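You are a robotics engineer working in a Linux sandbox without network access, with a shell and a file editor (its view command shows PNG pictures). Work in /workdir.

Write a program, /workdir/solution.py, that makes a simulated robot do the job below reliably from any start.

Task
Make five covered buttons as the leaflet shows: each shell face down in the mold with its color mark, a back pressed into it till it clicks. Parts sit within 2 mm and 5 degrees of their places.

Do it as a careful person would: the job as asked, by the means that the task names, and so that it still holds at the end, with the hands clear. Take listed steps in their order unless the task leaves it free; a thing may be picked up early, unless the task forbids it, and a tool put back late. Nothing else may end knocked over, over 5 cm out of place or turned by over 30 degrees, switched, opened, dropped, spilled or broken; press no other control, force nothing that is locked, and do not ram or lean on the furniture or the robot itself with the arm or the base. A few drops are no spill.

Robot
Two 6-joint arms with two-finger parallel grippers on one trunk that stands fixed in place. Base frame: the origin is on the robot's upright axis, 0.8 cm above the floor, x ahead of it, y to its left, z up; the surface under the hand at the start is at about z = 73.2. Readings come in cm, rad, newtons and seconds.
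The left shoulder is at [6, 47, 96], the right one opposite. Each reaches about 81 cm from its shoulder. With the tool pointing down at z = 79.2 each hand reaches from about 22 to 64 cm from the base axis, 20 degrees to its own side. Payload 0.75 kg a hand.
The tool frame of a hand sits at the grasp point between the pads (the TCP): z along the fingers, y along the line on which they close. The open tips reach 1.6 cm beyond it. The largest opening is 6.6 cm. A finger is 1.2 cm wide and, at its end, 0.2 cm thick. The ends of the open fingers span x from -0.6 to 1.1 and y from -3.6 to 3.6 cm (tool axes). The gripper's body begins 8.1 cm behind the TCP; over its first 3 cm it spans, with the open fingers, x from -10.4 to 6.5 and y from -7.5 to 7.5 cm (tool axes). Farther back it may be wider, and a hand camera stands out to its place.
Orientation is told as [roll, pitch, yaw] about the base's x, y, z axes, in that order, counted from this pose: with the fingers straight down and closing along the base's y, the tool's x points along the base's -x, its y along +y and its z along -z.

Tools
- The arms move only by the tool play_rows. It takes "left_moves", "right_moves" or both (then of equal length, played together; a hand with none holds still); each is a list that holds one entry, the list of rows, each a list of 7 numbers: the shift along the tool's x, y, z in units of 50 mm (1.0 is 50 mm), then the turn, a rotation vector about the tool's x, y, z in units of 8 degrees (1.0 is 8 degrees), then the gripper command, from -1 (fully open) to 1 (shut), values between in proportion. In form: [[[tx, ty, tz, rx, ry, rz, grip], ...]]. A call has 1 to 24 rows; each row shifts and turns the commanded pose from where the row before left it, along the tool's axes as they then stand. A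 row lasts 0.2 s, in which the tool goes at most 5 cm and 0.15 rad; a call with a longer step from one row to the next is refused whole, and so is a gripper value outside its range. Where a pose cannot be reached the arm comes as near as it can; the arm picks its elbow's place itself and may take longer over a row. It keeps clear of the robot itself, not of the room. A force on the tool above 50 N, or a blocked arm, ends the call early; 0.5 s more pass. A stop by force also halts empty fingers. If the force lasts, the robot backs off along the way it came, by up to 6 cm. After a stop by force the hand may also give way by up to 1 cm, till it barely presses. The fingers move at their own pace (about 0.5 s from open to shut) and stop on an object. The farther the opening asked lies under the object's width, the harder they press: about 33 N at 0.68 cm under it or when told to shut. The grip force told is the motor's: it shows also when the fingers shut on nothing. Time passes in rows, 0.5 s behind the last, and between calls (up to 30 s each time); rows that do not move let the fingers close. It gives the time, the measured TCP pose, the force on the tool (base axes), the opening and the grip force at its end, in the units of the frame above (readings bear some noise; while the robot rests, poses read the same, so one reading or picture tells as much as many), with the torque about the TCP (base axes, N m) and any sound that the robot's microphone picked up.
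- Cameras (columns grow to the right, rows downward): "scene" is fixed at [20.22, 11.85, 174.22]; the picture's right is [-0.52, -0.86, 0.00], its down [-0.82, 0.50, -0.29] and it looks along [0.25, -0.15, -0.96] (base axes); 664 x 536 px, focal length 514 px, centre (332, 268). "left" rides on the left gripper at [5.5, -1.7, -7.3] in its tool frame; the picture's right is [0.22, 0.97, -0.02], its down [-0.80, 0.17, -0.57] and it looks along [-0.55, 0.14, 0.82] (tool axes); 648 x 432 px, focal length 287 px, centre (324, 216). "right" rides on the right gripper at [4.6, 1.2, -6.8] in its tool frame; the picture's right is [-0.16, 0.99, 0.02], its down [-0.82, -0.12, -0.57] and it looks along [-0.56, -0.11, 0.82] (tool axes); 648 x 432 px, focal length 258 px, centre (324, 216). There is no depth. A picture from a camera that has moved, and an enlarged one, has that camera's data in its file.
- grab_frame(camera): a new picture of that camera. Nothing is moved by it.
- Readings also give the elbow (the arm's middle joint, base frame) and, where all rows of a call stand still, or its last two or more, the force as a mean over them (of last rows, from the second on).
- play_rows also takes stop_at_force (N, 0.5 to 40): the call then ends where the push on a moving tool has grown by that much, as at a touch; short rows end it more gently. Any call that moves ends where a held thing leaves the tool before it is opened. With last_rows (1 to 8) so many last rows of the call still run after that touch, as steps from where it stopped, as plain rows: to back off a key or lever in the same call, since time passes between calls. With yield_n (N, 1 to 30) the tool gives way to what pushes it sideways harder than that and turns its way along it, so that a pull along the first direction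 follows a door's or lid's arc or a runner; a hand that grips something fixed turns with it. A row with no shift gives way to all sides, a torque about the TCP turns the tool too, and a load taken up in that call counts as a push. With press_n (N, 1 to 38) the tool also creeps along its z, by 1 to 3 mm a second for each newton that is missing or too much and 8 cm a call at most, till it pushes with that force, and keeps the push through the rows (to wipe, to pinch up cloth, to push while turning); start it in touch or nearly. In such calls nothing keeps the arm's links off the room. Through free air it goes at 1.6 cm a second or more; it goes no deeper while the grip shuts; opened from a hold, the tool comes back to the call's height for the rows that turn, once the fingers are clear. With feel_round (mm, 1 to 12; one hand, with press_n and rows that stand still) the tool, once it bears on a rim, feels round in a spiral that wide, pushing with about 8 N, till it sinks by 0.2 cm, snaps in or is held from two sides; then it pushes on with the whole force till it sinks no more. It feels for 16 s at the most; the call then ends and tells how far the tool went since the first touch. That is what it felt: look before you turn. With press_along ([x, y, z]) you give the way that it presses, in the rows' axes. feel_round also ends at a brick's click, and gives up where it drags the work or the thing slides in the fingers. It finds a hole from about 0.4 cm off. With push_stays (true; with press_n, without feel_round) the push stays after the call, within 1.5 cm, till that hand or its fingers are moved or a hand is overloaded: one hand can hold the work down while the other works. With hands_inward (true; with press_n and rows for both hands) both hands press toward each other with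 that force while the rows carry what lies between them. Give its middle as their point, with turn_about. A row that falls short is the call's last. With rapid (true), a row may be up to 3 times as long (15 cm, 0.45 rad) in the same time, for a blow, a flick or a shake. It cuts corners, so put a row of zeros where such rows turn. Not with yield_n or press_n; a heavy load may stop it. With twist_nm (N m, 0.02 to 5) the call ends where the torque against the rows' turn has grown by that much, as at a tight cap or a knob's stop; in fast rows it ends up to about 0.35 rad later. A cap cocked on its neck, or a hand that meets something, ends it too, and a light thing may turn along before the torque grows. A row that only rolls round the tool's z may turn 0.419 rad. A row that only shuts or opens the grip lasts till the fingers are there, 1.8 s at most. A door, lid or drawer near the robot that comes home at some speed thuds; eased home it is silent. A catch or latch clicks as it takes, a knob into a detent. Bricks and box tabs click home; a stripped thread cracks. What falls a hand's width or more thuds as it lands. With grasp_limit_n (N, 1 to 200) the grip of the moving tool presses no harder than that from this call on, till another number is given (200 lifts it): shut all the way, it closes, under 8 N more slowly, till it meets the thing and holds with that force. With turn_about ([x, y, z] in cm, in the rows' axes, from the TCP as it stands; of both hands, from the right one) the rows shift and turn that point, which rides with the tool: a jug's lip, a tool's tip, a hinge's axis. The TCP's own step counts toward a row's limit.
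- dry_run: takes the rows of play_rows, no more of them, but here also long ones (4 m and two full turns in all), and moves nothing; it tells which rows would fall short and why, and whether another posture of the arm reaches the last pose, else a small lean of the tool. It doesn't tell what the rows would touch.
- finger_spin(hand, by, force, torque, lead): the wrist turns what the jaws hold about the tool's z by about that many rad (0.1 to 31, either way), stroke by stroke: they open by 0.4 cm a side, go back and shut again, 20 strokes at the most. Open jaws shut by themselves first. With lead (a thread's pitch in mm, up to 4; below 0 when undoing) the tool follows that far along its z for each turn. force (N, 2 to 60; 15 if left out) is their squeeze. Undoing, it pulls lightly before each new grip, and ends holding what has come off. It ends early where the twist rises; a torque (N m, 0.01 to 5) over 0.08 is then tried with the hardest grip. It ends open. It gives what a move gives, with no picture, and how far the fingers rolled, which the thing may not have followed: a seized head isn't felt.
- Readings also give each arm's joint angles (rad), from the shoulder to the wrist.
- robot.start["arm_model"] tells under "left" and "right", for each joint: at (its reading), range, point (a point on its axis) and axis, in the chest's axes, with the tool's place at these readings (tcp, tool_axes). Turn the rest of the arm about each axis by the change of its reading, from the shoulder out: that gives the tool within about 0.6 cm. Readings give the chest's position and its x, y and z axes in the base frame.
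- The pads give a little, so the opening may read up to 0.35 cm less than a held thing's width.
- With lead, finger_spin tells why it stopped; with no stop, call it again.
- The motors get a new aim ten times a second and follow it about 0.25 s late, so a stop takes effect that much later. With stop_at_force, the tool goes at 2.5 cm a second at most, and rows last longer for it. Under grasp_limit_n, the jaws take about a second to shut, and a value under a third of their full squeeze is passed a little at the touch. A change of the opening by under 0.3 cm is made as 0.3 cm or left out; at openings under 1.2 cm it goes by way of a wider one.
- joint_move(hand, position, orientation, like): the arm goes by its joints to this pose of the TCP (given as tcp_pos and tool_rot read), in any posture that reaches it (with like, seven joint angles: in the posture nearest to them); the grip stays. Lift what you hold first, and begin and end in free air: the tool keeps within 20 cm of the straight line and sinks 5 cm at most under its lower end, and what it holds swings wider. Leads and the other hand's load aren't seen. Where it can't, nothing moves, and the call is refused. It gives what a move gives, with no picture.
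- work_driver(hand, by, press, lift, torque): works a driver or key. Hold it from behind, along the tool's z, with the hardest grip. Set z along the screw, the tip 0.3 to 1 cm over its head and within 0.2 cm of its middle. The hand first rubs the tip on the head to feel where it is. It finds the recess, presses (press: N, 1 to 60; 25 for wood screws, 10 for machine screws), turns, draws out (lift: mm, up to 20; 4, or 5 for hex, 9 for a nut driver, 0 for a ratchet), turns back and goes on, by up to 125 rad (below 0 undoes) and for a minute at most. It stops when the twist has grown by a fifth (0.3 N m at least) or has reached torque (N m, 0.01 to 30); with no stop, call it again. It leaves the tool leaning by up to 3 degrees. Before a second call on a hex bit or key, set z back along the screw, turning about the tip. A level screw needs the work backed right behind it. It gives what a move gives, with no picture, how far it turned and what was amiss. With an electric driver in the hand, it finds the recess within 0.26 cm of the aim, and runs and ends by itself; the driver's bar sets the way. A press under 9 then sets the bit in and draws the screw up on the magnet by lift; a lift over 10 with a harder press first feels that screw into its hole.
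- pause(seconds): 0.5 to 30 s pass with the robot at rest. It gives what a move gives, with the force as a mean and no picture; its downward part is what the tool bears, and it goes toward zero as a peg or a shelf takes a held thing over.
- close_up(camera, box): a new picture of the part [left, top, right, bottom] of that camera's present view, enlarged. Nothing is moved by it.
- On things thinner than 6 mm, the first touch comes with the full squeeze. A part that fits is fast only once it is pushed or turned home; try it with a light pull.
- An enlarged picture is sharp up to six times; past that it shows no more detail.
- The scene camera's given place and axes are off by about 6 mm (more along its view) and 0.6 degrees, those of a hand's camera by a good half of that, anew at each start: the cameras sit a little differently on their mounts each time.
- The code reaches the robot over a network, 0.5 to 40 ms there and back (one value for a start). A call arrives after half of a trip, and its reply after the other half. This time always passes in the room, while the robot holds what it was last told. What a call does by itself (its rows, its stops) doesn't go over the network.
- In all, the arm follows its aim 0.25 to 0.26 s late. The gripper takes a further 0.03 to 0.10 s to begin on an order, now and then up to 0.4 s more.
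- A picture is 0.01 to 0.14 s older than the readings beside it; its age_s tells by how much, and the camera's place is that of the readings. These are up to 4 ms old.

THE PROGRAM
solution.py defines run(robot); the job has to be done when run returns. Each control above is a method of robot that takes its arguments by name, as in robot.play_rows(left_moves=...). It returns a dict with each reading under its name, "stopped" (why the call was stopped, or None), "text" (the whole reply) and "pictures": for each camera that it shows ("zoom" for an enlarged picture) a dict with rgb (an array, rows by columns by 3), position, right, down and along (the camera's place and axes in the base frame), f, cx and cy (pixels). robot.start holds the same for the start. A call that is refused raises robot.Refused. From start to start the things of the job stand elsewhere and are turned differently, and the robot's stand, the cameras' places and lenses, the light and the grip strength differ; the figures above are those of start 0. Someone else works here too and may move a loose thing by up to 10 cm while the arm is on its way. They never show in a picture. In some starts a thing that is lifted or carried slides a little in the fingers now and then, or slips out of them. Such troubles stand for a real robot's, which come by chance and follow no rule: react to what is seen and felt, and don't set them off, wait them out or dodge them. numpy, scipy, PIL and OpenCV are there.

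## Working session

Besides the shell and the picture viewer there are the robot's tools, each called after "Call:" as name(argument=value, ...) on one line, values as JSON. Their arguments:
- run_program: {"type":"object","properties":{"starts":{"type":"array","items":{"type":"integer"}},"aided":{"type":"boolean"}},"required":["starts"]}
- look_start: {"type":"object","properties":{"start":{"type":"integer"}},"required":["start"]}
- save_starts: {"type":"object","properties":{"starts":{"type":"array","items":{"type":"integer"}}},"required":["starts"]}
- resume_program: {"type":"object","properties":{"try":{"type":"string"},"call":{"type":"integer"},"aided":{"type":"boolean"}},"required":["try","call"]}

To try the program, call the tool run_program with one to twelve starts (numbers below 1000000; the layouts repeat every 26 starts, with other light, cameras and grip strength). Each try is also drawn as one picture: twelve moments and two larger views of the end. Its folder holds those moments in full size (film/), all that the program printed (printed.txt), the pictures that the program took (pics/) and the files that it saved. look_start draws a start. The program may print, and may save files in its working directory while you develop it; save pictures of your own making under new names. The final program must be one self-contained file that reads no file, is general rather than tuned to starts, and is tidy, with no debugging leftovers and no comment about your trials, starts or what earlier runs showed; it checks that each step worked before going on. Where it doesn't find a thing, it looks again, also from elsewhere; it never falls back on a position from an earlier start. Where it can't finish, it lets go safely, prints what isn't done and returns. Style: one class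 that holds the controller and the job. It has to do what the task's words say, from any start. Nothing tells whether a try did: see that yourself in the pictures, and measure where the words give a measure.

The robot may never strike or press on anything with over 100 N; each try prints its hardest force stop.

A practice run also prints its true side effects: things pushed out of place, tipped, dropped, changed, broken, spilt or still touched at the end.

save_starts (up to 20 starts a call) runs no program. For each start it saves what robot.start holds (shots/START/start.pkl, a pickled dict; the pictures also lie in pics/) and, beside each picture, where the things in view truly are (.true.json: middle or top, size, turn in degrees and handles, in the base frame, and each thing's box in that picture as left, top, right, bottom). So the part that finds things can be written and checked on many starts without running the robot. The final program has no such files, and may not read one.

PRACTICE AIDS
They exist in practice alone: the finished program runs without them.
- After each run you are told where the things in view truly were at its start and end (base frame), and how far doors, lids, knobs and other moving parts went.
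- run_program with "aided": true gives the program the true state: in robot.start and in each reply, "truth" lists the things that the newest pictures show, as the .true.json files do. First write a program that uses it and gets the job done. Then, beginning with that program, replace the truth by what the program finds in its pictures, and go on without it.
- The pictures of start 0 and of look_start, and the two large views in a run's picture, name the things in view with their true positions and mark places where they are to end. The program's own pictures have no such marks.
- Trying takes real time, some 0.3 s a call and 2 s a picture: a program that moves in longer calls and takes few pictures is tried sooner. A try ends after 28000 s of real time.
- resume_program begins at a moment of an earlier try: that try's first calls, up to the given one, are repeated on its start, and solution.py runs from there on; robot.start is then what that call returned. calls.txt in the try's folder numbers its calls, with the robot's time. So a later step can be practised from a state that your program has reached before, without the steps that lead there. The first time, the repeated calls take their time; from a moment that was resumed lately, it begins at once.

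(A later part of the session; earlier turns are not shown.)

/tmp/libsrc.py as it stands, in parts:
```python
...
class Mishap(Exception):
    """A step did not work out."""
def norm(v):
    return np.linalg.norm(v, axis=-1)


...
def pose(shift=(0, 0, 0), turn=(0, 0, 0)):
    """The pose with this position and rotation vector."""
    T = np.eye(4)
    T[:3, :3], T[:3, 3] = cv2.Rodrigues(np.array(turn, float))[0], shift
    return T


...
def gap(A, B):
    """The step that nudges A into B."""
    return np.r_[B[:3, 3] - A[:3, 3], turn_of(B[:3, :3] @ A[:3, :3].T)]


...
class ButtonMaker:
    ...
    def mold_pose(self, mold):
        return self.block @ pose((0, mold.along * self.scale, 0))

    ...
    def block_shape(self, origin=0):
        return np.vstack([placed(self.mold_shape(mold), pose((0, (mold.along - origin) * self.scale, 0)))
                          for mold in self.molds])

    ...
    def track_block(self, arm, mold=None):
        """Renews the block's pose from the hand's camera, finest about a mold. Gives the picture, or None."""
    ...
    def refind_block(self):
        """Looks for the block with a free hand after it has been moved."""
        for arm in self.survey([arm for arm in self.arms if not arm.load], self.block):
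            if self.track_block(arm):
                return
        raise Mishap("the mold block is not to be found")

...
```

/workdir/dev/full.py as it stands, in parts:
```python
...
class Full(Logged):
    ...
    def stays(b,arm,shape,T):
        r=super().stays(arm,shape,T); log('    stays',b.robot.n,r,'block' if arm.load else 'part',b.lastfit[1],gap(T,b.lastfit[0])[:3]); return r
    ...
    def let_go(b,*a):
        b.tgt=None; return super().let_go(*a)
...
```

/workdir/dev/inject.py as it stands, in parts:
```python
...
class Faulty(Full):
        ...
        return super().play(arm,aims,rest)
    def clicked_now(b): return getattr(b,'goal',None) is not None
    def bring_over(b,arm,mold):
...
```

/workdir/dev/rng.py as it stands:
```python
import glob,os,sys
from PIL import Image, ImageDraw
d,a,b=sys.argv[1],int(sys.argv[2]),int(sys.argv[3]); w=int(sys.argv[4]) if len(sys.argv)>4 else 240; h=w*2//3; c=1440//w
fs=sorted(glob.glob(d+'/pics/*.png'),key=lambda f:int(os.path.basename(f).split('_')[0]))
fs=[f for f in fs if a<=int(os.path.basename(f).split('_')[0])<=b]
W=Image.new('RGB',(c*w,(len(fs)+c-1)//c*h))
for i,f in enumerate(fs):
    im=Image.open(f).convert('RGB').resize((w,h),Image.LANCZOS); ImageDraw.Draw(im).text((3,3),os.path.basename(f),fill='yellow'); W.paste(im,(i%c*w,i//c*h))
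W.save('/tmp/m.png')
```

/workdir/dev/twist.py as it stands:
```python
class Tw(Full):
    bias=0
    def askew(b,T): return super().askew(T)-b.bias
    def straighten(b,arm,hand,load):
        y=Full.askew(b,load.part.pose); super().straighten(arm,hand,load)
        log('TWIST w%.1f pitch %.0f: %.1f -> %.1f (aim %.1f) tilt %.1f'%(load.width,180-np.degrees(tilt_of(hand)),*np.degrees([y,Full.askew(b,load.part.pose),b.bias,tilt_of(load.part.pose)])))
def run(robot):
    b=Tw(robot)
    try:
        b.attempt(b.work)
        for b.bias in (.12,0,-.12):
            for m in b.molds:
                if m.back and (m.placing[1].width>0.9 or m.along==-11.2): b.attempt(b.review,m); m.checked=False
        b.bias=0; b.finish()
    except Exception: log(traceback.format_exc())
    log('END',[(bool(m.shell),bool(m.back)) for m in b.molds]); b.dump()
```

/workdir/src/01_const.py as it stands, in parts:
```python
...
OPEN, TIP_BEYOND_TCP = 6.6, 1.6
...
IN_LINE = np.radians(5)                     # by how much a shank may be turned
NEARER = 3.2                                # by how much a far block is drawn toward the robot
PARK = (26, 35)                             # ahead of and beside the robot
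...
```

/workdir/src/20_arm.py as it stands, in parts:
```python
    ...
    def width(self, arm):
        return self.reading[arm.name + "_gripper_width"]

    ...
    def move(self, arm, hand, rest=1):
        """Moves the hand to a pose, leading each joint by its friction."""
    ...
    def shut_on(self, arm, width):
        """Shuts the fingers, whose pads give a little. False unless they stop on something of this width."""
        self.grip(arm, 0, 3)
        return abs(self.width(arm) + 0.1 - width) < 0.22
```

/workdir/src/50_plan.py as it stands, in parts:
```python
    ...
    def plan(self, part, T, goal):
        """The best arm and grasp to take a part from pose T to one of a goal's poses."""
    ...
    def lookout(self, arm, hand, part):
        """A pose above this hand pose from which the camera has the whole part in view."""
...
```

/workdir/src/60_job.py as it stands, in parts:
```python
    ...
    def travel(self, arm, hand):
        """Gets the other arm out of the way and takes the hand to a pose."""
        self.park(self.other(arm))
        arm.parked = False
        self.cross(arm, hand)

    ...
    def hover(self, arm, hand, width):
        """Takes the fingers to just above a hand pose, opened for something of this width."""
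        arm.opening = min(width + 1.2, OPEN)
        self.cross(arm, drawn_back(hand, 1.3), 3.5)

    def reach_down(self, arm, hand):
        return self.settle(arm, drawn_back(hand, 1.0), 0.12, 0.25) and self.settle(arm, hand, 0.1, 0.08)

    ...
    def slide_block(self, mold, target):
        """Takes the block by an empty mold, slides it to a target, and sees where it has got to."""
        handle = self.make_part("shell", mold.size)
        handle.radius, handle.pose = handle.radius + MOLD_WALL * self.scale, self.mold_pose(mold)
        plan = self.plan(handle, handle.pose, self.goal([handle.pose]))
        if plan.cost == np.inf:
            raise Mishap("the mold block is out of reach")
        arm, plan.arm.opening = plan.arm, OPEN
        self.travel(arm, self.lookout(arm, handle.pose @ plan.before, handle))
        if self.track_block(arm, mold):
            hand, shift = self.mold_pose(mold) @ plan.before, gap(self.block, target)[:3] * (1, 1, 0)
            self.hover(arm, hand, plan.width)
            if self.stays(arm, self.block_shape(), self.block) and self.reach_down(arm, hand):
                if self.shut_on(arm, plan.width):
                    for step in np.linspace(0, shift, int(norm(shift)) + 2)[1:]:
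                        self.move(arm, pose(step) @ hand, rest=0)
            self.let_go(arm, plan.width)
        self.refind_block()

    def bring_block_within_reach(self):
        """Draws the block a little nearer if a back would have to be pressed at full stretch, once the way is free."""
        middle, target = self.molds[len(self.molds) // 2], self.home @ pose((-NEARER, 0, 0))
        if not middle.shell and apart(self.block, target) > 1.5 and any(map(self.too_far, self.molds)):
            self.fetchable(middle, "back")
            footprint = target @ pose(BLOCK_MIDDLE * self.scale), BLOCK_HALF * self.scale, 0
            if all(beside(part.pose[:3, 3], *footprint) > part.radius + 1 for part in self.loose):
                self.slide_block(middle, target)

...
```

```bash
cd /workdir; cmp solution.py solution_v056.py && echo same; sed -i "s/b\.goal/b.tgt/g; s/getattr(b,'goal'/getattr(b,'tgt'/" dev/full.py; grep -n "\.goal\b" dev/inject.py dev/twist.py; for s in 15 281; do sed -n '/^SLIDE/,/^SLID /p' runs/068_start$s/log.txt | grep -v fit_block | tail -16 | cut -c1-120; done; python3 dev/rng.py runs/068_start15 50 80 360
```

```text
same
    settle 51 3 [ 0.06 -0.08  0.08] Fz 2.30
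      sl 52 [55.98 -0.25  2.56] yaw 135.0 tilt 149.9 5.26 [-8.9, 7.0, 1.5]
    grip 52 5.26 32.10
      sl 53 [55.73 -0.1   2.57] yaw 135.6 tilt 149.5 5.26 [17.5, -14.2, -6.3]
      sl 54 [55.23  0.23  2.52] yaw 135.8 tilt 149.6 5.28 [18.0, -12.8, -6.4]
      sl 55 [54.69  0.46  2.5 ] yaw 136.2 tilt 149.6 5.28 [17.0, -12.6, -8.0]
      sl 56 [53.98  0.68  2.49] yaw 136.3 tilt 149.9 5.28 [15.6, -12.9, -6.6]
      sl 57 [53.95  0.69  2.5 ] yaw 136.3 tilt 149.9 5.26 [16.8, -11.6, -7.0]
      sl 58 [53.31  0.3   2.38] yaw 135.7 tilt 149.9 6.60 [13.7, -10.4, -5.0]
    grip 58 6.60 1.20
      sl 59 [53.02  0.31  3.56] yaw 135.5 tilt 150.6 6.56 [7.5, -7.1, -5.7]
refind_block n=59 t=83 cpu=18
      sl 60 [52.84  0.42  6.12] yaw 135.7 tilt 151.1 6.56 [2.2, -1.4, -5.6]
      sl 61 [46.46 -0.21 17.1 ] yaw -179.9 tilt 162.9 6.56 [-12.0, 15.5, -2.6]
    spot_block 62 v62 (0.93) -> ([53.8   0.79  2.7 ] yaw 1.7 tilt 0.0 0.93)
SLID n=62 [53.78  0.77  2.7 ] yaw 1.6 tilt 0.0
    settle 49 3 [ 0.08  0.01 -0.03] Fz -5.80
      sl 50 [53.56 -9.96  2.5 ] yaw -150.4 tilt 144.7 5.36 [11.3, 8.9, 0.0]
    grip 50 5.36 32.80
      sl 51 [ 53.21 -10.16   2.52] yaw -150.7 tilt 144.2 5.36 [20.1, 16.7, -2.8]
      sl 52 [ 52.57 -10.41   2.5 ] yaw -150.6 tilt 144.3 5.36 [19.6, 15.7, -2.1]
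      sl 53 [ 51.96 -10.67   2.47] yaw -150.7 tilt 144.4 5.36 [19.0, 15.7, -3.0]
      sl 54 [ 51.26 -10.91   2.44] yaw -150.8 tilt 144.5 5.36 [19.4, 14.3, -3.4]
      sl 55 [ 51.25 -10.91   2.44] yaw -150.8 tilt 144.5 5.36 [19.2, 13.9, -2.0]
      sl 56 [ 51.25 -10.9    2.45] yaw -150.8 tilt 144.5 6.54 [-1.5, -1.1, -0.3]
    grip 56 6.54 0.10
      sl 57 [ 51.05 -11.05   3.61] yaw -150.5 tilt 145.2 6.54 [4.8, 4.7, -6.5]
refind_block n=57 t=80 cpu=16
      sl 58 [ 50.97 -11.12   6.11] yaw -150.5 tilt 145.8 6.54 [0.3, 0.0, -5.0]
      sl 59 [ 43.8  -10.12  18.1 ] yaw 179.8 tilt 162.3 6.54 [-4.3, -5.0, -5.0]
    spot_block 60 v60 (0.94) -> ([ 51.16 -10.92   2.74] yaw -0.7 tilt 0.0 0.94)
SLID n=60 [ 51.16 -10.94   2.74] yaw -0.7 tilt 0.0
```

View /tmp/m.png

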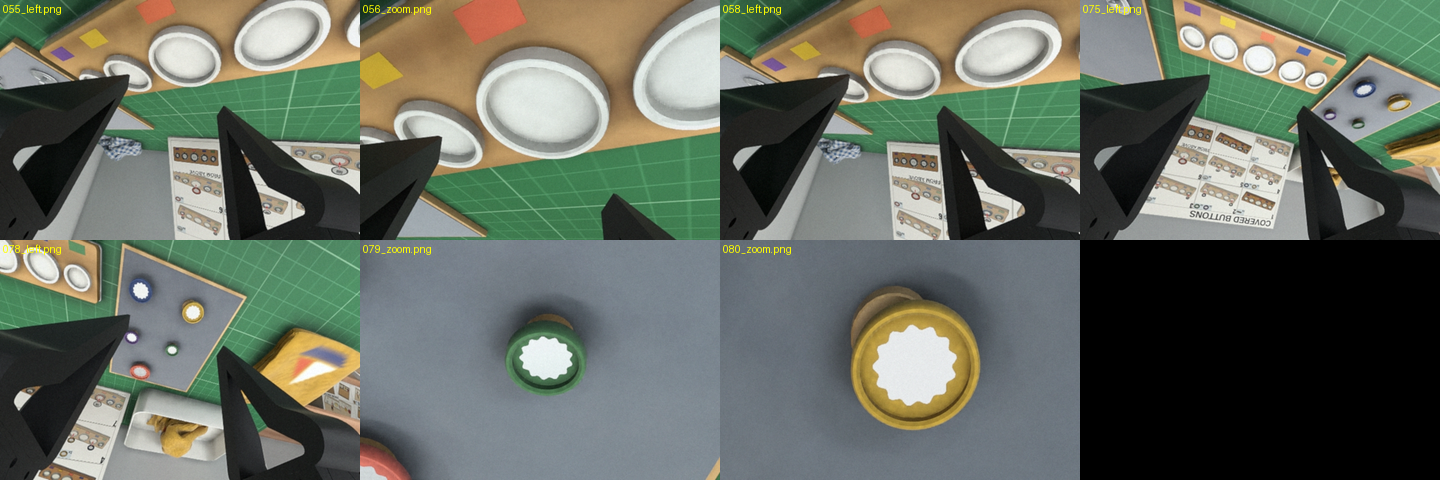

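```bash
cd /workdir && sed -i 's/^NEARER = 3.2                                # by how much a far block is drawn toward the robot/NEARER = 4.0                                # how far a distant block is drawn toward the robot, at most/' src/01_const.py && sed -i 's/apart(self.block, target) > 1.5 and/apart(self.block, target) > NEARER \/ 2 and/' src/60_job.py && grep -n "NEARER" src/*.py && sh dev/build.sh "dev/full.py" && echo built
```

```text
src/01_const.py:37:NEARER = 4.0                                # how far a distant block is drawn toward the robot, at most
src/60_job.py:334:        middle, target = self.molds[len(self.molds) // 2], self.home @ pose((-NEARER, 0, 0))
src/60_job.py:335:        if not middle.shell and apart(self.block, target) > NEARER / 2 and any(map(self.too_far, self.molds)):
built
```

Call:
run_program(starts=[275,15,281,47,85,59], aided=true)

```text
start 275: the program ran to its end; ended at 598 s after 605 calls; force stops 0; side effects: none; picture: runs/069_start275/film.png
truly, at the start (base frame, cm): mold block middle [55.4, 4.1, 74.9], turned -86.0 degrees; button shell middle [59.1, 32.8, 75.7], turned -86.0 degrees; button shell middle [50.9, 24.1, 75.7], turned -86.0 degrees; button shell middle [68.0, 28.7, 75.7], turned -86.0 degrees; button shell middle [50.5, 32.9, 75.7], turned -91.0 degrees; button shell middle [59.7, 24.8, 75.7], turned -86.0 degrees; small button back middle [48.5, -14.4, 74.1], turned 166.0 degrees; medium button back middle [54.3, -29.4, 75.1], turned 178.0 degrees; large button back middle [66.0, -30.2, 75.1], turned 56.0 degrees; medium button back middle [55.8, -16.0, 75.1], turned -76.0 degrees; small button back middle [53.4, -25.6, 75.1], turned 134.0 degrees; backs board middle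 [63.9, -21.2, 74.0], turned -86.0 degrees; shell board middle [58.8, 31.0, 74.4], turned -86.0 degrees
truly, at the end (base frame, cm): mold block middle [52.5, 4.8, 74.9], turned -84.0 degrees; button shell middle [52.2, 15.3, 76.1], turned -105.0 degrees; button shell middle [52.6, 10.7, 76.1], turned -80.0 degrees; button shell middle [53.2, 5.0, 76.1], turned -110.0 degrees; button shell middle [53.7, -0.8, 76.1], turned 145.0 degrees; button shell middle [54.2, -5.4, 76.1], turned -113.0 degrees; small button back middle [52.2, 15.3, 76.9], turned -84.0 degrees; medium button back middle [53.7, -0.8, 76.9], turned -84.0 degrees; large button back middle [53.2, 5.0, 76.9], turned 94.0 degrees; medium button back middle [52.6, 10.7, 76.9], turned -84.0 degrees; small button back middle [54.2, -5.4, 76.9], turned -86.0 degrees; shell board middle [58.8, 31.0, 74.4], turned -86.0 degrees; folded yellow t-shirt middle [55.1, 59.8, 76.6], turned -84.0 degrees; folded yellow t-shirt middle [56.0, 60.3, 74.5], turned -87.0 degrees; backs board middle [63.9, -21.2, 74.0], turned -86.0 degrees

start 15: the program ran to its end; ended at 541 s after 541 calls; force stops 0; side effects: none; picture: runs/069_start15/film.png
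truly, at the start (base frame, cm): mold block middle [55.4, 4.1, 74.9], turned -86.0 degrees; button shell middle [59.1, 32.8, 75.7], turned -86.0 degrees; button shell middle [50.9, 24.1, 75.7], turned -86.0 degrees; button shell middle [68.0, 28.7, 75.7], turned -86.0 degrees; button shell middle [50.5, 32.9, 75.7], turned -91.0 degrees; button shell middle [59.7, 24.8, 75.7], turned -86.0 degrees; small button back middle [48.5, -14.4, 74.1], turned 166.0 degrees; medium button back middle [54.3, -29.4, 75.1], turned 178.0 degrees; large button back middle [66.0, -30.2, 75.1], turned 56.0 degrees; medium button back middle [55.8, -16.0, 75.1], turned -76.0 degrees; small button back middle [53.4, -25.6, 75.1], turned 134.0 degrees; shell board middle [58.8, 31.0, 74.4], turned -86.0 degrees
truly, at the end (base frame, cm): mold block middle [52.8, 4.9, 74.9], turned -84.0 degrees; button shell middle [52.4, 15.3, 76.1], turned -98.0 degrees; button shell middle [52.9, 10.7, 76.1], turned -98.0 degrees; button shell middle [53.5, 5.0, 76.1], turned -99.0 degrees; button shell middle [54.2, -0.8, 76.1], turned 151.0 degrees; button shell middle [54.6, -5.4, 76.1], turned -60.0 degrees; small button back middle [52.4, 15.3, 76.9], turned -82.0 degrees; medium button back middle [54.2, -0.8, 76.9], turned -82.0 degrees; large button back middle [53.5, 5.0, 76.9], turned 96.0 degrees; medium button back middle [52.9, 10.7, 76.9], turned -84.0 degrees; small button back middle [54.6, -5.4, 76.9], turned -83.0 degrees; shell board middle [58.8, 31.0, 74.4], turned -86.0 degrees; folded yellow t-shirt middle [55.1, 59.8, 76.6], turned -84.0 degrees; folded yellow t-shirt middle [56.0, 60.3, 74.5], turned -87.0 degrees; backs board middle [63.9, -21.2, 74.0], turned -86.0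 degrees

start 281: the program ran to its end; ended at 545 s after 563 calls; force stops 0; side effects: none; picture: runs/069_start281/film.png
truly, at the start (base frame, cm): mold block middle [55.6, -3.3, 76.3], turned -82.0 degrees; button shell middle [57.4, 25.5, 77.0], turned -82.0 degrees; button shell middle [50.8, 16.3, 77.0], turned -82.0 degrees; button shell middle [65.5, 21.7, 77.0], turned -82.0 degrees; button shell middle [49.6, 24.4, 77.0], turned -82.0 degrees; button shell middle [58.6, 17.4, 77.0], turned -82.0 degrees; small button back middle [55.8, -28.5, 76.4], turned -106.0 degrees; medium button back middle [72.7, -36.9, 76.4], turned 29.0 degrees; large button back middle [55.6, -36.1, 76.4], turned -67.0 degrees; medium button back middle [65.0, -38.6, 76.4], turned -81.0 degrees; small button back middle [56.0, -20.1, 76.4], turned 94.0 degrees; folded yellow t-shirt middle [51.7, 52.2, 78.0], turned -81.0 degrees; folded yellow t-shirt middle [52.7, 52.7, 75.9], turned -83.0 degrees
truly, at the end (base frame, cm): mold block middle [52.9, -4.8, 76.3], turned -85.0 degrees; button shell middle [52.7, 5.8, 77.5], turned -90.0 degrees; button shell middle [53.1, 1.0, 77.5], turned -70.0 degrees; button shell middle [53.6, -4.8, 77.5], turned -81.0 degrees; button shell middle [54.2, -10.6, 77.5], turned -144.0 degrees; button shell middle [54.6, -15.2, 77.5], turned -140.0 degrees; small button back middle [54.6, -15.2, 78.3], turned -85.0 degrees; medium button back middle [54.2, -10.6, 78.3], turned 95.0 degrees; large button back middle [53.6, -4.8, 78.3], turned 95.0 degrees; medium button back middle [53.1, 1.0, 78.3], turned 96.0 degrees; small button back middle [52.7, 5.8, 78.3], turned 95.0 degrees; folded yellow t-shirt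 middle [51.7, 52.2, 78.0], turned -81.0 degrees; folded yellow t-shirt middle [52.7, 52.7, 75.9], turned -83.0 degrees; shell board middle [57.3, 23.7, 75.7], turned -82.0 degrees; backs board middle [66.1, -29.3, 75.4], turned -88.0 degrees

start 47: the program ran to its end; ended at 554 s after 543 calls; force stops 0; side effects: none; picture: runs/069_start47/film.png
truly, at the start (base frame, cm): mold block middle [55.6, -3.4, 76.3], turned -82.0 degrees; button shell middle [57.4, 25.5, 77.0], turned -82.0 degrees; button shell middle [50.8, 16.3, 77.0], turned -82.0 degrees; button shell middle [65.5, 21.7, 77.0], turned -82.0 degrees; button shell middle [49.6, 24.4, 77.0], turned -82.0 degrees; button shell middle [58.6, 17.4, 77.0], turned -82.0 degrees; small button back middle [55.8, -28.5, 76.4], turned -106.0 degrees; medium button back middle [72.7, -36.9, 76.4], turned 29.0 degrees; large button back middle [55.6, -36.1, 76.4], turned -67.0 degrees; medium button back middle [65.0, -38.6, 76.4], turned -81.0 degrees; small button back middle [56.0, -20.1, 76.4], turned 94.0 degrees; shell board middle [57.3, 23.7, 75.7], turned -82.0 degrees
truly, at the end (base frame, cm): mold block middle [52.8, -4.8, 76.3], turned -85.0 degrees; button shell middle [52.7, 5.8, 77.5], turned -99.0 degrees; button shell middle [53.1, 1.2, 77.5], turned -113.0 degrees; button shell middle [53.6, -4.7, 77.5], turned -88.0 degrees; button shell middle [54.1, -10.6, 77.5], turned -142.0 degrees; button shell middle [54.5, -15.3, 77.5], turned -135.0 degrees; small button back middle [54.5, -15.3, 78.3], turned -87.0 degrees; medium button back middle [54.1, -10.6, 78.3], turned 96.0 degrees; large button back middle [53.6, -4.7, 78.3], turned 96.0 degrees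; medium button back middle [53.1, 1.2, 78.3], turned 94.0 degrees; small button back middle [52.7, 5.8, 78.3], turned 97.0 degrees; folded yellow t-shirt middle [51.7, 52.2, 78.0], turned -81.0 degrees; folded yellow t-shirt middle [52.7, 52.7, 75.9], turned -83.0 degrees; shell board middle [57.3, 23.7, 75.7], turned -82.0 degrees; backs board middle [66.1, -29.3, 75.4], turned -88.0 degrees

start 85: the program ran to its end; ended at 524 s after 536 calls; force stops 0; side effects: none; picture: runs/069_start85/film.png
truly, at the start (base frame, cm): mold block middle [54.1, 0.1, 74.6], turned -88.0 degrees; button shell middle [58.8, 28.7, 75.2], turned -88.0 degrees; button shell middle [50.7, 20.0, 75.2], turned -88.0 degrees; button shell middle [67.0, 24.1, 75.2], turned -88.0 degrees; button shell middle [50.4, 28.3, 75.2], turned -88.0 degrees; button shell middle [59.2, 20.4, 75.2], turned -88.0 degrees; small button back middle [55.9, -33.4, 74.8], turned -138.0 degrees; medium button back middle [74.9, -29.0, 73.8], turned -34.0 degrees; large button back middle [49.7, -35.9, 74.8], turned 167.0 degrees; medium button back middle [48.7, -27.3, 74.6], turned 101.0 degrees; small button back middle [46.7, -19.6, 73.8], turned -159.0 degrees; shell board middle [58.5, 26.8, 73.9], turned -88.0 degrees
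truly, at the end (base frame, cm): mold block middle [51.5, 1.1, 74.6], turned -87.0 degrees; button shell middle [51.7, 11.5, 75.8], turned -106.0 degrees; button shell middle [51.8, 6.9, 75.8], turned -103.0 degrees; button shell middle [52.2, 1.1, 75.8], turned -103.0 degrees; button shell middle [52.6, -4.6, 75.8], turned 155.0 degrees; button shell middle [52.9, -9.3, 75.8], turned -154.0 degrees; small button back middle [52.9, -9.3, 76.6], turned -87.0 degrees; medium button back middle [52.6, -4.6, 76.6], turned 93.0 degrees; large button back middle [52.2, 1.1, 76.6], turned -86.0 degrees; medium button back middle [51.8, 6.9, 76.6], turned 94.0 degrees; small button back middle [51.7, 11.5, 76.6], turned -86.0 degrees; shell board middle [58.5, 26.8, 73.9], turned -88.0 degrees; folded yellow t-shirt middle [55.7, 55.8, 76.3], turned -86.0 degrees; backs board middle [60.8, -26.1, 73.7], turned -87.0 degrees; folded yellow t-shirt middle [56.7, 56.2, 74.2], turned -89.0 degrees

start 59: the program ran to its end; ended at 521 s after 525 calls; force stops 0; side effects: none; picture: runs/069_start59/film.png
truly, at the start (base frame, cm): mold block middle [54.1, 0.1, 74.6], turned -88.0 degrees; button shell middle [58.8, 28.7, 75.2], turned -88.0 degrees; button shell middle [50.7, 20.0, 75.2], turned -88.0 degrees; button shell middle [67.1, 24.0, 75.2], turned -88.0 degrees; button shell middle [50.4, 28.3, 75.2], turned -88.0 degrees; button shell middle [59.2, 20.4, 75.2], turned -88.0 degrees; small button back middle [55.9, -33.4, 74.8], turned -138.0 degrees; medium button back middle [74.9, -29.1, 73.8], turned -34.0 degrees; large button back middle [49.7, -36.0, 74.8], turned 167.0 degrees; medium button back middle [48.7, -27.3, 74.6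], turned 101.0 degrees; small button back middle [46.7, -19.7, 73.8], turned -159.0 degrees; backs board middle [60.8, -26.2, 73.7], turned -88.0 degrees
truly, at the end (base frame, cm): mold block middle [51.6, 0.9, 74.6], turned -87.0 degrees; button shell middle [51.7, 11.4, 75.8], turned -106.0 degrees; button shell middle [52.0, 6.7, 75.8], turned -100.0 degrees; button shell middle [52.3, 0.9, 75.8], turned -104.0 degrees; button shell middle [52.6, -4.8, 75.8], turned 154.0 degrees; button shell middle [52.9, -9.5, 75.8], turned -165.0 degrees; small button back middle [52.9, -9.5, 76.6], turned -87.0 degrees; medium button back middle [52.6, -4.8, 76.6], turned 92.0 degrees; large button back middle [52.3, 0.9, 76.6], turned -86.0 degrees; medium button back middle [52.0, 6.7, 76.6], turned 94.0 degrees; small button back middle [51.7, 11.4, 76.6], turned -87.0 degrees; shell board middle [58.5, 26.8, 73.9], turned -88.0 degrees; folded yellow t-shirt middle [55.7, 55.7, 76.3], turned -86.0 degrees; backs board middle [60.8, -26.2, 73.7], turned -88.0 degrees; folded yellow t-shirt middle [56.7, 56.2, 74.2], turned -89.0 degrees
```

```bash
cd /workdir && cp solution_v056.py solution.py; for d in runs/069_*; do echo == $d; grep "PRINT\|SLID\|Error\|straighten\|!! call" $d/log.txt | grep -v snap | cut -c1-150; grep "route.*back.*rest=False" $d/log.txt | sed 's/.*plan(//; s/ z0.*//' | tr '\n' ';'; echo; done
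```

```text
== runs/069_start15
SLIDE n=40 [55.69  0.02  2.7 ] yaw -0.0 tilt 0.0
SLID n=62 [53.16  0.94  2.68] yaw 1.6 tilt 0.0
PRINT All five buttons are made.
left 1.1 w0.5 pitch5 skew0;right 5.1 w0.5 pitch35 skew0;left 1.3 w0.5 pitch15 skew0;left 5.5 w0.5 pitch40 skew0;left 2.6 w0.5 pitch25 skew0;
== runs/069_start275
SLIDE n=40 [55.68  0.01  2.7 ] yaw -0.0 tilt 0.0
SLID n=61 [52.87  0.88  2.69] yaw 1.2 tilt 0.0
PRINT Trying again: a small shell does not show clearly in the fingers
PRINT All five buttons are made.
left 1.1 w0.5 pitch5 skew0;right 4.7 w0.5 pitch30 skew0;left 1.3 w0.5 pitch15 skew0;left 5.5 w0.5 pitch40 skew0;left 2.6 w0.5 pitch25 skew0;
== runs/069_start281
SLIDE n=40 [ 53.2  -10.15   2.74] yaw -0.0 tilt 0.0
  !! call 55 stopped in row 1 (right hand): the held thing left the tool; the commanded pose is now the measured one []
PRINT Giving up: the right arm did not get there: stopped in row 1 (right hand): the held thing left the tool; the commanded pose is now the measured 
SLIDE n=165 [ 51.58 -10.82   2.71] yaw -2.0 tilt 0.0
SLID n=186 [ 50.25 -11.29   2.78] yaw -2.9 tilt 0.0
PRINT All five buttons are made.
left 1.8 w0.5 pitch20 skew0;right 1.4 w0.5 pitch10 skew0;left 3.6 w0.5 pitch30 skew0;right 3.5 w0.5 pitch35 skew0;right 4.0 w0.5 pitch30 skew0;
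== runs/069_start47
SLIDE n=46 [ 53.03 -12.68   2.73] yaw -0.1 tilt 0.0
SLID n=70 [ 50.24 -13.77   2.77] yaw -3.4 tilt 0.0
PRINT All five buttons are made.
left 1.9 w0.5 pitch20 skew0;right 1.5 w0.5 pitch10 skew0;left 3.6 w0.5 pitch30 skew0;right 3.5 w0.5 pitch35 skew0;right 4.0 w0.5 pitch30 skew0;
== runs/069_start59
SLIDE n=42 [55.71 -2.52  2.71] yaw -0.0 tilt 0.0
SLID n=64 [53.18 -1.64  2.71] yaw 0.8 tilt 0.0
PRINT All five buttons are made.
left 1.2 w0.5 pitch10 skew0;right 2.0 w0.5 pitch20 skew0;left 1.7 w0.5 pitch20 skew0;right 20.3 w0.5 pitch45 skew32;left 3.8 w0.5 pitch30 skew0;
== runs/069_start85
SLIDE n=138 [55.68 -2.55  2.72] yaw 0.1 tilt 0.0
SLID n=160 [53.11 -1.46  2.73] yaw 1.0 tilt 0.0
PRINT All five buttons are made.
left 1.2 w0.5 pitch10 skew0;right 2.0 w0.5 pitch20 skew0;left 1.6 w0.5 pitch15 skew0;right 20.4 w0.5 pitch45 skew32;left 3.5 w0.5 pitch30 skew0;
```

```bash
cd /workdir && sed -n '/^SLIDE n=40/,+32p' runs/069_start281/log.txt | grep -v "fit_block\|colour\|rec v" | tail -16 | cut -c1-130; grep -h -B3 -A1 "left the tool" runs/067_*/log.txt runs/063_*/log.txt | cut -c1-110 | head -16; grep -B6 -A10 "PRINT Trying" runs/069_start275/log.txt | cut -c1-170
```

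```text
    settle 46 0 [0.07 0.01 0.2 ] Fz 3.70
      sl 47 [ 53.55 -10.04   2.92] yaw -150.4 tilt 145.0 6.60 [2.1, 2.3, 3.9]
      sl 48 [ 53.47 -10.19   2.44] yaw -150.9 tilt 145.4 6.60 [-1.1, -1.1, 2.9]
      sl 49 [ 53.44 -10.21   2.42] yaw -150.8 tilt 145.4 6.60 [1.2, 1.7, -4.5]
      sl 50 [ 53.45 -10.15   2.46] yaw -151.7 tilt 145.4 6.60 [-0.2, -0.8, -4.5]
    settle 50 4 [ 0.01 -0.14 -0.1 ] Fz -4.50
      sl 51 [ 53.39 -10.05   2.5 ] yaw -151.7 tilt 145.5 5.36 [8.3, 6.7, -0.5]
    grip 51 5.36 33.50
      sl 52 [ 53.   -10.23   2.5 ] yaw -151.6 tilt 144.4 5.36 [19.3, 16.1, -1.3]
      sl 53 [ 52.24 -10.62   2.44] yaw -149.9 tilt 144.4 5.36 [17.1, 14.1, -1.8]
      sl 54 [ 51.51 -10.94   2.44] yaw -150.4 tilt 144.5 5.33 [20.0, 14.2, -3.2]
  !! call 55 stopped in row 1 (right hand): the held thing left the tool; the commanded pose is now the measured one []
      sl 55 [49.62 -9.62  3.14] yaw -149.8 tilt 144.2 0.00 [3.0, 2.4, -0.1]
PRINT Giving up: the right arm did not get there: stopped in row 1 (right hand): the held thing left the tool; the commanded pose 
complete n=55 t=76 cpu=14 mold11.2 shell
scan n=58 t=83 cpu=14 left shell
    stays 678 True part 0.57 [-0.01  0.01  0.01]
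    settle 681 3 [ 0.07 -0.02  0.05] Fz -5.30
    settle 686 5 [ 0.03  0.03 -0.03] Fz 2.50
  !! call 687 stopped in row 2 (right hand): the held thing left the tool; the commanded pose is now the measu
    grip 687 1.10 32.10
--
    stays 705 True part 0.40 [-0.06  0.01 -0.02]
    settle 705 0 [-0.08  0.06  0.18] Fz 3.40
    settle 707 2 [0.07 0.03 0.07] Fz 5.00
  !! call 708 stopped in row 2 (right hand): the held thing left the tool; the commanded pose is now the measu
    grip 708 1.10 31.90
--
    stays 821 True part 0.58 [-0.01  0.01 -0.  ]
    settle 822 1 [-0.04 -0.02 -0.1 ] Fz 2.30
    settle 825 3 [0.11 0.07 0.02] Fz 3.20
  !! call 826 stopped in row 2 (right hand): the held thing left the tool; the commanded pose is now the measu
seat_shell n=121 t=141 cpu=34 left mold-11.2
  look 125 left sure True [-0.06  0.07 -0.08] [ 0.11 -0.04 -0.04]
    fit_block 125 (v125) 0.25 -> ([52.88  0.88  2.69] yaw 1.1 tilt 0.0 0.82)
    fit_block 126 (v125 v126) 0.08 -> ([52.87  0.88  2.69] yaw 1.2 tilt 0.0 0.80)
    fit_block 126 (v126) 0.08 -> ([52.87  0.88  2.7 ] yaw 1.2 tilt 0.0 0.78)
    held 127 False [0.21 0.23 0.2 ] [ 0.    0.03 -0.09] [0. 0. 0.] [53.29 -9.42  6.14] yaw 31.3 tilt 0.4 true [52.88 -8.92] d2.7 yaw -67 tilt 4
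PRINT Trying again: a small shell does not show clearly in the fingers
drop_off n=127 t=145 cpu=35 left
    held 129 True [0.23 0.51 0.53] [ 0.05 -0.65  0.08] [-3. -2. -0.] [52.91 -8.87  6.02] yaw 31.4 tilt 3.1 true [52.88 -8.92] d2.7 yaw -67 tilt 4
  look 133 left sure True [ 0.03  0.16 -0.04] [ 0.03 -0.07  0.19]
    settle 135 2 [ 0.16 -0.06  0.09] Fz 3.70
    grip 137 3.88 0.10
scan n=141 t=163 cpu=35 right shell
    colour [ 0.  0. -0.]
    colour [ 0. -0. -0.]
    colour [-0.28  0.21  0.07]
    colour [-0.2   0.17  0.03]
```

```bash
cd /workdir && python3 - <<'EOF'
p='src/60_job.py'; s=open(p).read()
a=s.index("        arm, plan.arm.opening = plan.arm, OPEN"); b=s.index("    def bring_block_within_reach")
s=s[:a]+'''        arm = plan.arm
        arm.opening = OPEN
        self.travel(arm, self.lookout(arm, handle.pose @ plan.before, handle))
        if not self.track_block(arm, mold):
            raise Mishap("the mold does not show clearly")
        hand, shift = self.mold_pose(mold) @ plan.before, gap(self.block, target)[:3] * (1, 1, 0)
        self.hover(arm, hand, plan.width)
        ready = self.stays(arm, self.block_shape(), self.block) and self.reach_down(arm, hand)
        try:
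            if ready and self.shut_on(arm, plan.width):
                for step in np.linspace(0, shift, int(norm(shift)) + 2)[1:]:
                    self.move(arm, pose(step) @ hand, rest=0)
        finally:
            self.let_go(arm, self.width(arm))
            self.refind_block()

'''+s[b:]
open(p,'w').write(s)
EOF
sed -i 's/(m.placing\[1\].width>0.9 or m.along==-11.2)/m.along in (-11.2,0,6.2)/; s/(.12,0,-.12)/(.12,-.1)/' dev/twist.py; sh dev/build.sh "dev/full.py dev/twist.py" && echo built
```

```text
built
```

Call:
run_program(starts=[281,249], aided=true)

```text
start 281: the program ran to its end; ended at 757 s after 801 calls; force stops 0; side effects: none; picture: runs/070_start281/film.png
truly, at the start (base frame, cm): mold block middle [55.6, -3.3, 76.3], turned -82.0 degrees; button shell middle [57.4, 25.5, 77.0], turned -82.0 degrees; button shell middle [50.8, 16.3, 77.0], turned -82.0 degrees; button shell middle [65.5, 21.7, 77.0], turned -82.0 degrees; button shell middle [49.6, 24.4, 77.0], turned -82.0 degrees; button shell middle [58.6, 17.4, 77.0], turned -82.0 degrees; small button back middle [55.8, -28.5, 76.4], turned -106.0 degrees; medium button back middle [72.7, -36.9, 76.4], turned 29.0 degrees; large button back middle [55.6, -36.1, 76.4], turned -67.0 degrees; medium button back middle [65.0, -38.6, 76.4], turned -81.0 degrees; small button back middle [56.0, -20.1, 76.4], turned 94.0 degrees; folded yellow t-shirt middle [51.7, 52.2, 78.0], turned -81.0 degrees; folded yellow t-shirt middle [52.7, 52.7, 75.9], turned -83.0 degrees
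truly, at the end (base frame, cm): mold block middle [53.1, -4.7, 76.3], turned -85.0 degrees; button shell middle [53.0, 5.9, 77.5], turned -101.0 degrees; button shell middle [53.3, 1.1, 77.5], turned -53.0 degrees; button shell middle [53.9, -4.7, 77.5], turned -77.0 degrees; button shell middle [54.3, -10.5, 77.5], turned -160.0 degrees; button shell middle [54.7, -15.2, 77.5], turned -132.0 degrees; small button back middle [54.7, -15.2, 78.3], turned -85.0 degrees; medium button back middle [54.3, -10.5, 78.3], turned 94.0 degrees; large button back middle [53.9, -4.7, 78.3], turned 95.0 degrees; medium button back middle [53.3, 1.1, 78.3], turned -85.0 degrees; small button back middle [53.0, 5.9, 78.3], turned 96.0 degrees; folded yellow t-shirt middle [51.7, 52.2, 78.0], turned -81.0 degrees; folded yellow t-shirt middle [52.7, 52.7, 75.9], turned -83.0 degrees; shell board middle [57.3, 23.7, 75.7], turned -82.0 degrees; backs board middle [66.1, -29.3, 75.4], turned -88.0 degrees

start 249: the program ran to its end; ended at 695 s after 726 calls; force stops 0; side effects: none; picture: runs/070_start249/film.png
truly, at the start (base frame, cm): mold block middle [55.4, 4.1, 74.9], turned -86.0 degrees; button shell middle [59.1, 32.8, 75.7], turned -86.0 degrees; button shell middle [50.9, 24.1, 75.7], turned -86.0 degrees; button shell middle [68.0, 28.7, 75.7], turned -86.0 degrees; button shell middle [50.5, 32.9, 75.7], turned -91.0 degrees; button shell middle [59.7, 24.8, 75.7], turned -86.0 degrees; small button back middle [48.5, -14.4, 74.1], turned 166.0 degrees; medium button back middle [54.3, -29.4, 75.1], turned 178.0 degrees; large button back middle [66.0, -30.2, 75.1], turned 56.0 degrees; medium button back middle [55.8, -16.0,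 75.1], turned -76.0 degrees; small button back middle [53.4, -25.6, 75.1], turned 134.0 degrees; shell board middle [58.8, 31.0, 74.4], turned -86.0 degrees
truly, at the end (base frame, cm): mold block middle [52.9, 5.1, 74.9], turned -84.0 degrees; button shell middle [52.5, 15.5, 76.1], turned -105.0 degrees; button shell middle [53.0, 10.9, 76.1], turned -118.0 degrees; button shell middle [53.6, 5.2, 76.1], turned -107.0 degrees; button shell middle [54.2, -0.5, 76.1], turned 146.0 degrees; button shell middle [54.6, -5.2, 76.1], turned -53.0 degrees; small button back middle [52.5, 15.5, 76.9], turned -84.0 degrees; medium button back middle [54.2, -0.5, 76.9], turned -85.0 degrees; large button back middle [53.6, 5.2, 76.9], turned 96.0 degrees; medium button back middle [53.0, 10.9, 76.9], turned -85.0 degrees; small button back middle [54.6, -5.2, 76.9], turned -83.0 degrees; shell board middle [58.8, 31.0, 74.4], turned -86.0 degrees; folded yellow t-shirt middle [55.1, 59.8, 76.6], turned -84.0 degrees; folded yellow t-shirt middle [56.0, 60.3, 74.5], turned -87.0 degrees; backs board middle [63.9, -21.2, 74.0], turned -86.0 degrees
```

```bash
cd /workdir && for d in runs/070_*; do echo == $d; grep "PRINT\|SLID\|Error\|TWIST\|!! call" $d/log.txt | grep -v snap | cut -c1-130; done; cat src/*.py > solution.py; python3 -m py_compile solution.py; python3 -m pyflakes solution.py 2>&1 | head; awk 'length>120{print FILENAME": "FNR}' solution.py; grep -n -i "truth\|open(\|pickle\|trial\|debug" solution.py; wc -l solution.py; head -16 solution.py; sed -n '/^# Working/,/^SURE/p' solution.py
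```

```text
== runs/070_start249
SLIDE n=40 [55.7   0.01  2.7 ] yaw -0.0 tilt 0.0
SLID n=63 [53.31  1.05  2.72] yaw 1.7 tilt 0.0
TWIST w0.5 pitch 15: -0.4 -> 5.8 (aim 6.9) tilt 0.0
TWIST w0.5 pitch 26: 0.4 -> 8.8 (aim 6.9) tilt 0.0
TWIST w0.5 pitch 34: -0.6 -> 6.6 (aim 6.9) tilt 0.0
TWIST w0.5 pitch 15: 6.0 -> -6.6 (aim -5.7) tilt 0.0
TWIST w0.5 pitch 26: 9.7 -> -6.2 (aim -5.7) tilt 0.0
TWIST w0.5 pitch 34: 6.4 -> -5.8 (aim -5.7) tilt 0.0
TWIST w0.5 pitch 15: -6.9 -> -0.4 (aim 0.0) tilt 0.0
TWIST w0.5 pitch 26: -6.4 -> 0.5 (aim 0.0) tilt 0.0
TWIST w0.5 pitch 34: -5.7 -> 1.4 (aim 0.0) tilt 0.0
PRINT All five buttons are made.
== runs/070_start281
SLIDE n=40 [ 53.2  -10.17   2.74] yaw 0.0 tilt 0.0
  !! call 55 stopped in row 1 (right hand): the held thing left the tool; the commanded pose is now the measured one []
PRINT Giving up: the right arm did not get there: stopped in row 1 (right hand): the held thing left the tool; the commanded pose 
PRINT Trying again: a small shell does not sit right
SLIDE n=310 [ 51.42 -10.87   2.67] yaw -2.3 tilt 0.0
SLID n=333 [ 50.54 -11.22   2.72] yaw -3.4 tilt 0.0
TWIST w0.5 pitch 36: 1.4 -> 6.9 (aim 6.9) tilt 0.0
TWIST w0.5 pitch 30: 0.3 -> 6.4 (aim 6.9) tilt 0.0
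TWIST w0.5 pitch 15: -0.1 -> 7.1 (aim 6.9) tilt 0.0
TWIST w0.5 pitch 36: 7.0 -> -4.8 (aim -5.7) tilt 0.0
TWIST w0.5 pitch 30: 6.0 -> -5.6 (aim -5.7) tilt 0.0
TWIST w0.5 pitch 15: 7.1 -> -5.6 (aim -5.7) tilt 0.0
TWIST w0.5 pitch 36: -4.7 -> 0.9 (aim 0.0) tilt 0.0
TWIST w0.5 pitch 30: -5.6 -> 0.3 (aim 0.0) tilt 0.0
TWIST w0.5 pitch 15: -5.5 -> 0.8 (aim 0.0) tilt 0.0
PRINT All five buttons are made.
python3.13: No module named pyflakes
1676 solution.py
"""Makes five covered buttons: shells into their molds, backs pressed into the shells.

Lengths are in cm and poses are 4 x 4 matrices. The world frame is the ruled cutting mat: z = 0 on
the mat, x and y along its lines. Every hand picture is registered to these lines, which keeps both
arms calibrated. The "hand" frame has the tool's axes and lies between the very tips of the fingers.
"""
from collections import Counter
from itertools import combinations, product
from types import SimpleNamespace as Record

import cv2
import numpy as np
from scipy import ndimage
from scipy.spatial.transform import Rotation

# The mat: the size of its cells, and its rough height, which the cameras refine
# Working
CLEAR_HEIGHT = 6.6                          # the fingertips cross the table this high
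PACE = 3.5                                  # cm a row
PATIENCE = 600                              # seconds for one part
TOUCH, HARDEST_PRESS = 10, 35               # N
IN_LINE = np.radians(5)                     # by how much a shank may be turned
NEARER = 4.0                                # how far a distant block is drawn toward the robot, at most
PARK = (26, 35)                             # ahead of and beside the robot
CALIBRATION_STATIONS = [(32, 20, 24, 0, -10), (40, 25, 15, 30, 10), (38, 30, 20, -70, -20), (28, 12, 14, -45, 0),
                        (26, 20, 10, 0, 0)]
TRAY = (-3, 26)                             # ahead of and beside the block: where parts are looked for first
VIEWPOINTS = [(11, 27, 0), (2, 31, -80), (-4, 22, 0), (-4, 4, -30), (8, 5, -70), (3, 35, 70), (-15, 15, -20),
              (19, 30, 0)]                  # and where else, with the camera's yaw
DETOUR = 4                                  # planning costs: a stop on the mat,
STRETCHED = 6                               # a press near the end of the reach,
END_GRIP, ASKEW = 25, 40                    # a shank held by its ends, or set out of line,
BALKED = 10                                 # a posture in which a step has failed,
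CRAMPED = 200                               # and, as a last resort, the gripper's body close by something
SURE = 0.5                                  # the share of its edges by which a part is known
```

```bash
cd /workdir && grep -A12 "!! call 55" runs/070_start281/log.txt | cut -c1-130; echo ...; grep -B22 -A12 "PRINT Trying" runs/070_start281/log.txt | grep -v colour | cut -c1-165
```

```text
  !! call 55 stopped in row 1 (right hand): the held thing left the tool; the commanded pose is now the measured one []
      sl 55 [49.53 -9.7   3.05] yaw -150.0 tilt 144.4 0.00 [-2.5, -1.5, 0.1]
      sl 56 [49.55 -9.72  3.04] yaw -150.0 tilt 144.4 0.00 [2.7, 1.3, -4.6]
      sl 57 [49.55 -9.73  3.05] yaw -150.0 tilt 144.4 1.21 [-1.4, -1.7, -1.0]
    grip 57 1.21 0.10
      sl 58 [49.68 -9.8   5.02] yaw -150.0 tilt 144.1 1.21 [3.3, 2.5, -5.4]
refind_block n=58 t=82 cpu=17
      sl 59 [49.56 -9.72  6.89] yaw -149.7 tilt 144.1 6.60 [7.7, 8.5, -5.1]
      sl 60 [ 43.8  -10.19  18.73] yaw -180.0 tilt 161.8 6.60 [-8.2, -10.2, -4.8]
    fit_block 61 (v61) 0.25 -> ([ 52.47 -10.59   2.33] yaw 0.4 tilt 0.0 0.21)
    spot_block 61 v61 (0.94) -> ([ 51.39 -10.87   2.74] yaw -2.3 tilt 0.0 0.94)
    fit_block 61 (v61) 0.40 -> ([ 51.41 -10.89   2.73] yaw -2.2 tilt 0.0 0.67)
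PRINT Giving up: the right arm did not get there: stopped in row 1 (right hand): the held thing left the tool; the commanded pose 
...
scan n=73 t=100 cpu=25 left shell
    rec v75 small shell 1 ([58.28  9.99  2.69] yaw 5.3 tilt 0.3 0.87) true [57.98 10.18] d2.7 yaw -90 tilt 0
take n=75 t=100 cpu=26 small shell mold11.2
    route 75 small shell mold11.2 -> plan(left 1.7 w2.7 pitch20 skew0 z-0.30 rest=False)
    rec v79 small shell 1 ([58.27 18.19  2.74] yaw 5.4 tilt 0.4 0.85) true [57.92 18.37] d2.7 yaw -90 tilt 0
  look 81 left sure True [-0.04  0.09 -0.12] [-0.13 -0.26 -0.3 ]
    stays 81 True part 0.64 [ 0.05  0.04 -0.09]
    settle 82 1 [ 0.01  0.12 -0.11] Fz 3.00
    settle 86 4 [ 0.12 -0.03  0.02] Fz -4.80
    grip 87 2.64 32.90
seat_shell n=87 t=112 cpu=27 left mold11.2
    fit_block 91 (v91) 0.25 -> ([ 51.41 -10.9    2.73] yaw -2.1 tilt 0.0 0.70)
    fit_block 92 (v91 v92) 0.08 -> ([ 51.41 -10.9    2.73] yaw -2.2 tilt 0.0 0.74)
    fit_block 92 (v92) 0.08 -> ([ 51.4  -10.9    2.73] yaw -2.2 tilt 0.0 0.81)
    held 93 True [0.69 0.69 0.68] [ 0.16 -0.15  0.06] [-0.  1.  0.] [52.12 -0.26  6.68] yaw -2.5 tilt 1.8 true [51.88 -0.07] d2.7 yaw -99 tilt 2
    stays 95 True block 0.64 [0.01 0.   0.  ]
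    settle 99 4 [-0.06 -0.02  0.04] Fz -4.90
    settle 101 2 [ 0.02  0.07 -0.06] Fz 2.90
    grip 103 3.94 0.00
    rec v107 small shell 1 ([51.93 -0.36  3.25] yaw 25.8 tilt 5.8 0.66) true [51.67 -0.14] d2.7 yaw -98 tilt 10
    fit_block 108 (v108) 0.25 -> ([ 51.42 -10.9    2.73] yaw -2.1 tilt 0.0 0.70)
PRINT Trying again: a small shell does not sit right
take n=108 t=127 cpu=28 small shell mold11.2
    route 108 small shell mold11.2 -> plan(left 4.0 w2.7 pitch20 skew0 z-0.10 rest=False)
    rec v111 small shell 1 ([51.87 -0.36  3.24] yaw -1.6 tilt 9.7 0.87) true [51.67 -0.14] d2.7 yaw -98 tilt 10
    stays 113 True part 0.64 [ 0.12 -0.04 -0.03]
    settle 115 2 [ 0.12 -0.02  0.14] Fz -5.80
    settle 118 3 [-0.03  0.09 -0.1 ] Fz 3.30
    grip 119 2.64 33.10
seat_shell n=119 t=136 cpu=28 left mold11.2
  look 123 left sure True [ 0.02  0.06 -0.12] [-0.18 -0.15 -0.14]
    fit_block 123 (v123) 0.25 -> ([ 51.42 -10.88   2.74] yaw -2.1 tilt 0.0 0.70)
    fit_block 124 (v123 v124) 0.08 -> ([ 51.41 -10.88   2.73] yaw -2.1 tilt 0.0 0.74)
    fit_block 124 (v124) 0.08 -> ([ 51.41 -10.88   2.73] yaw -2.2 tilt 0.0 0.82)
```

```bash
cd /workdir && cat src/*.py | cmp - solution.py && cp solution.py solution_v071.py && rm -rf src_v071 && cp -r src src_v071 && ls runs | tail -2
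```

```text
070_start249
070_start281
```

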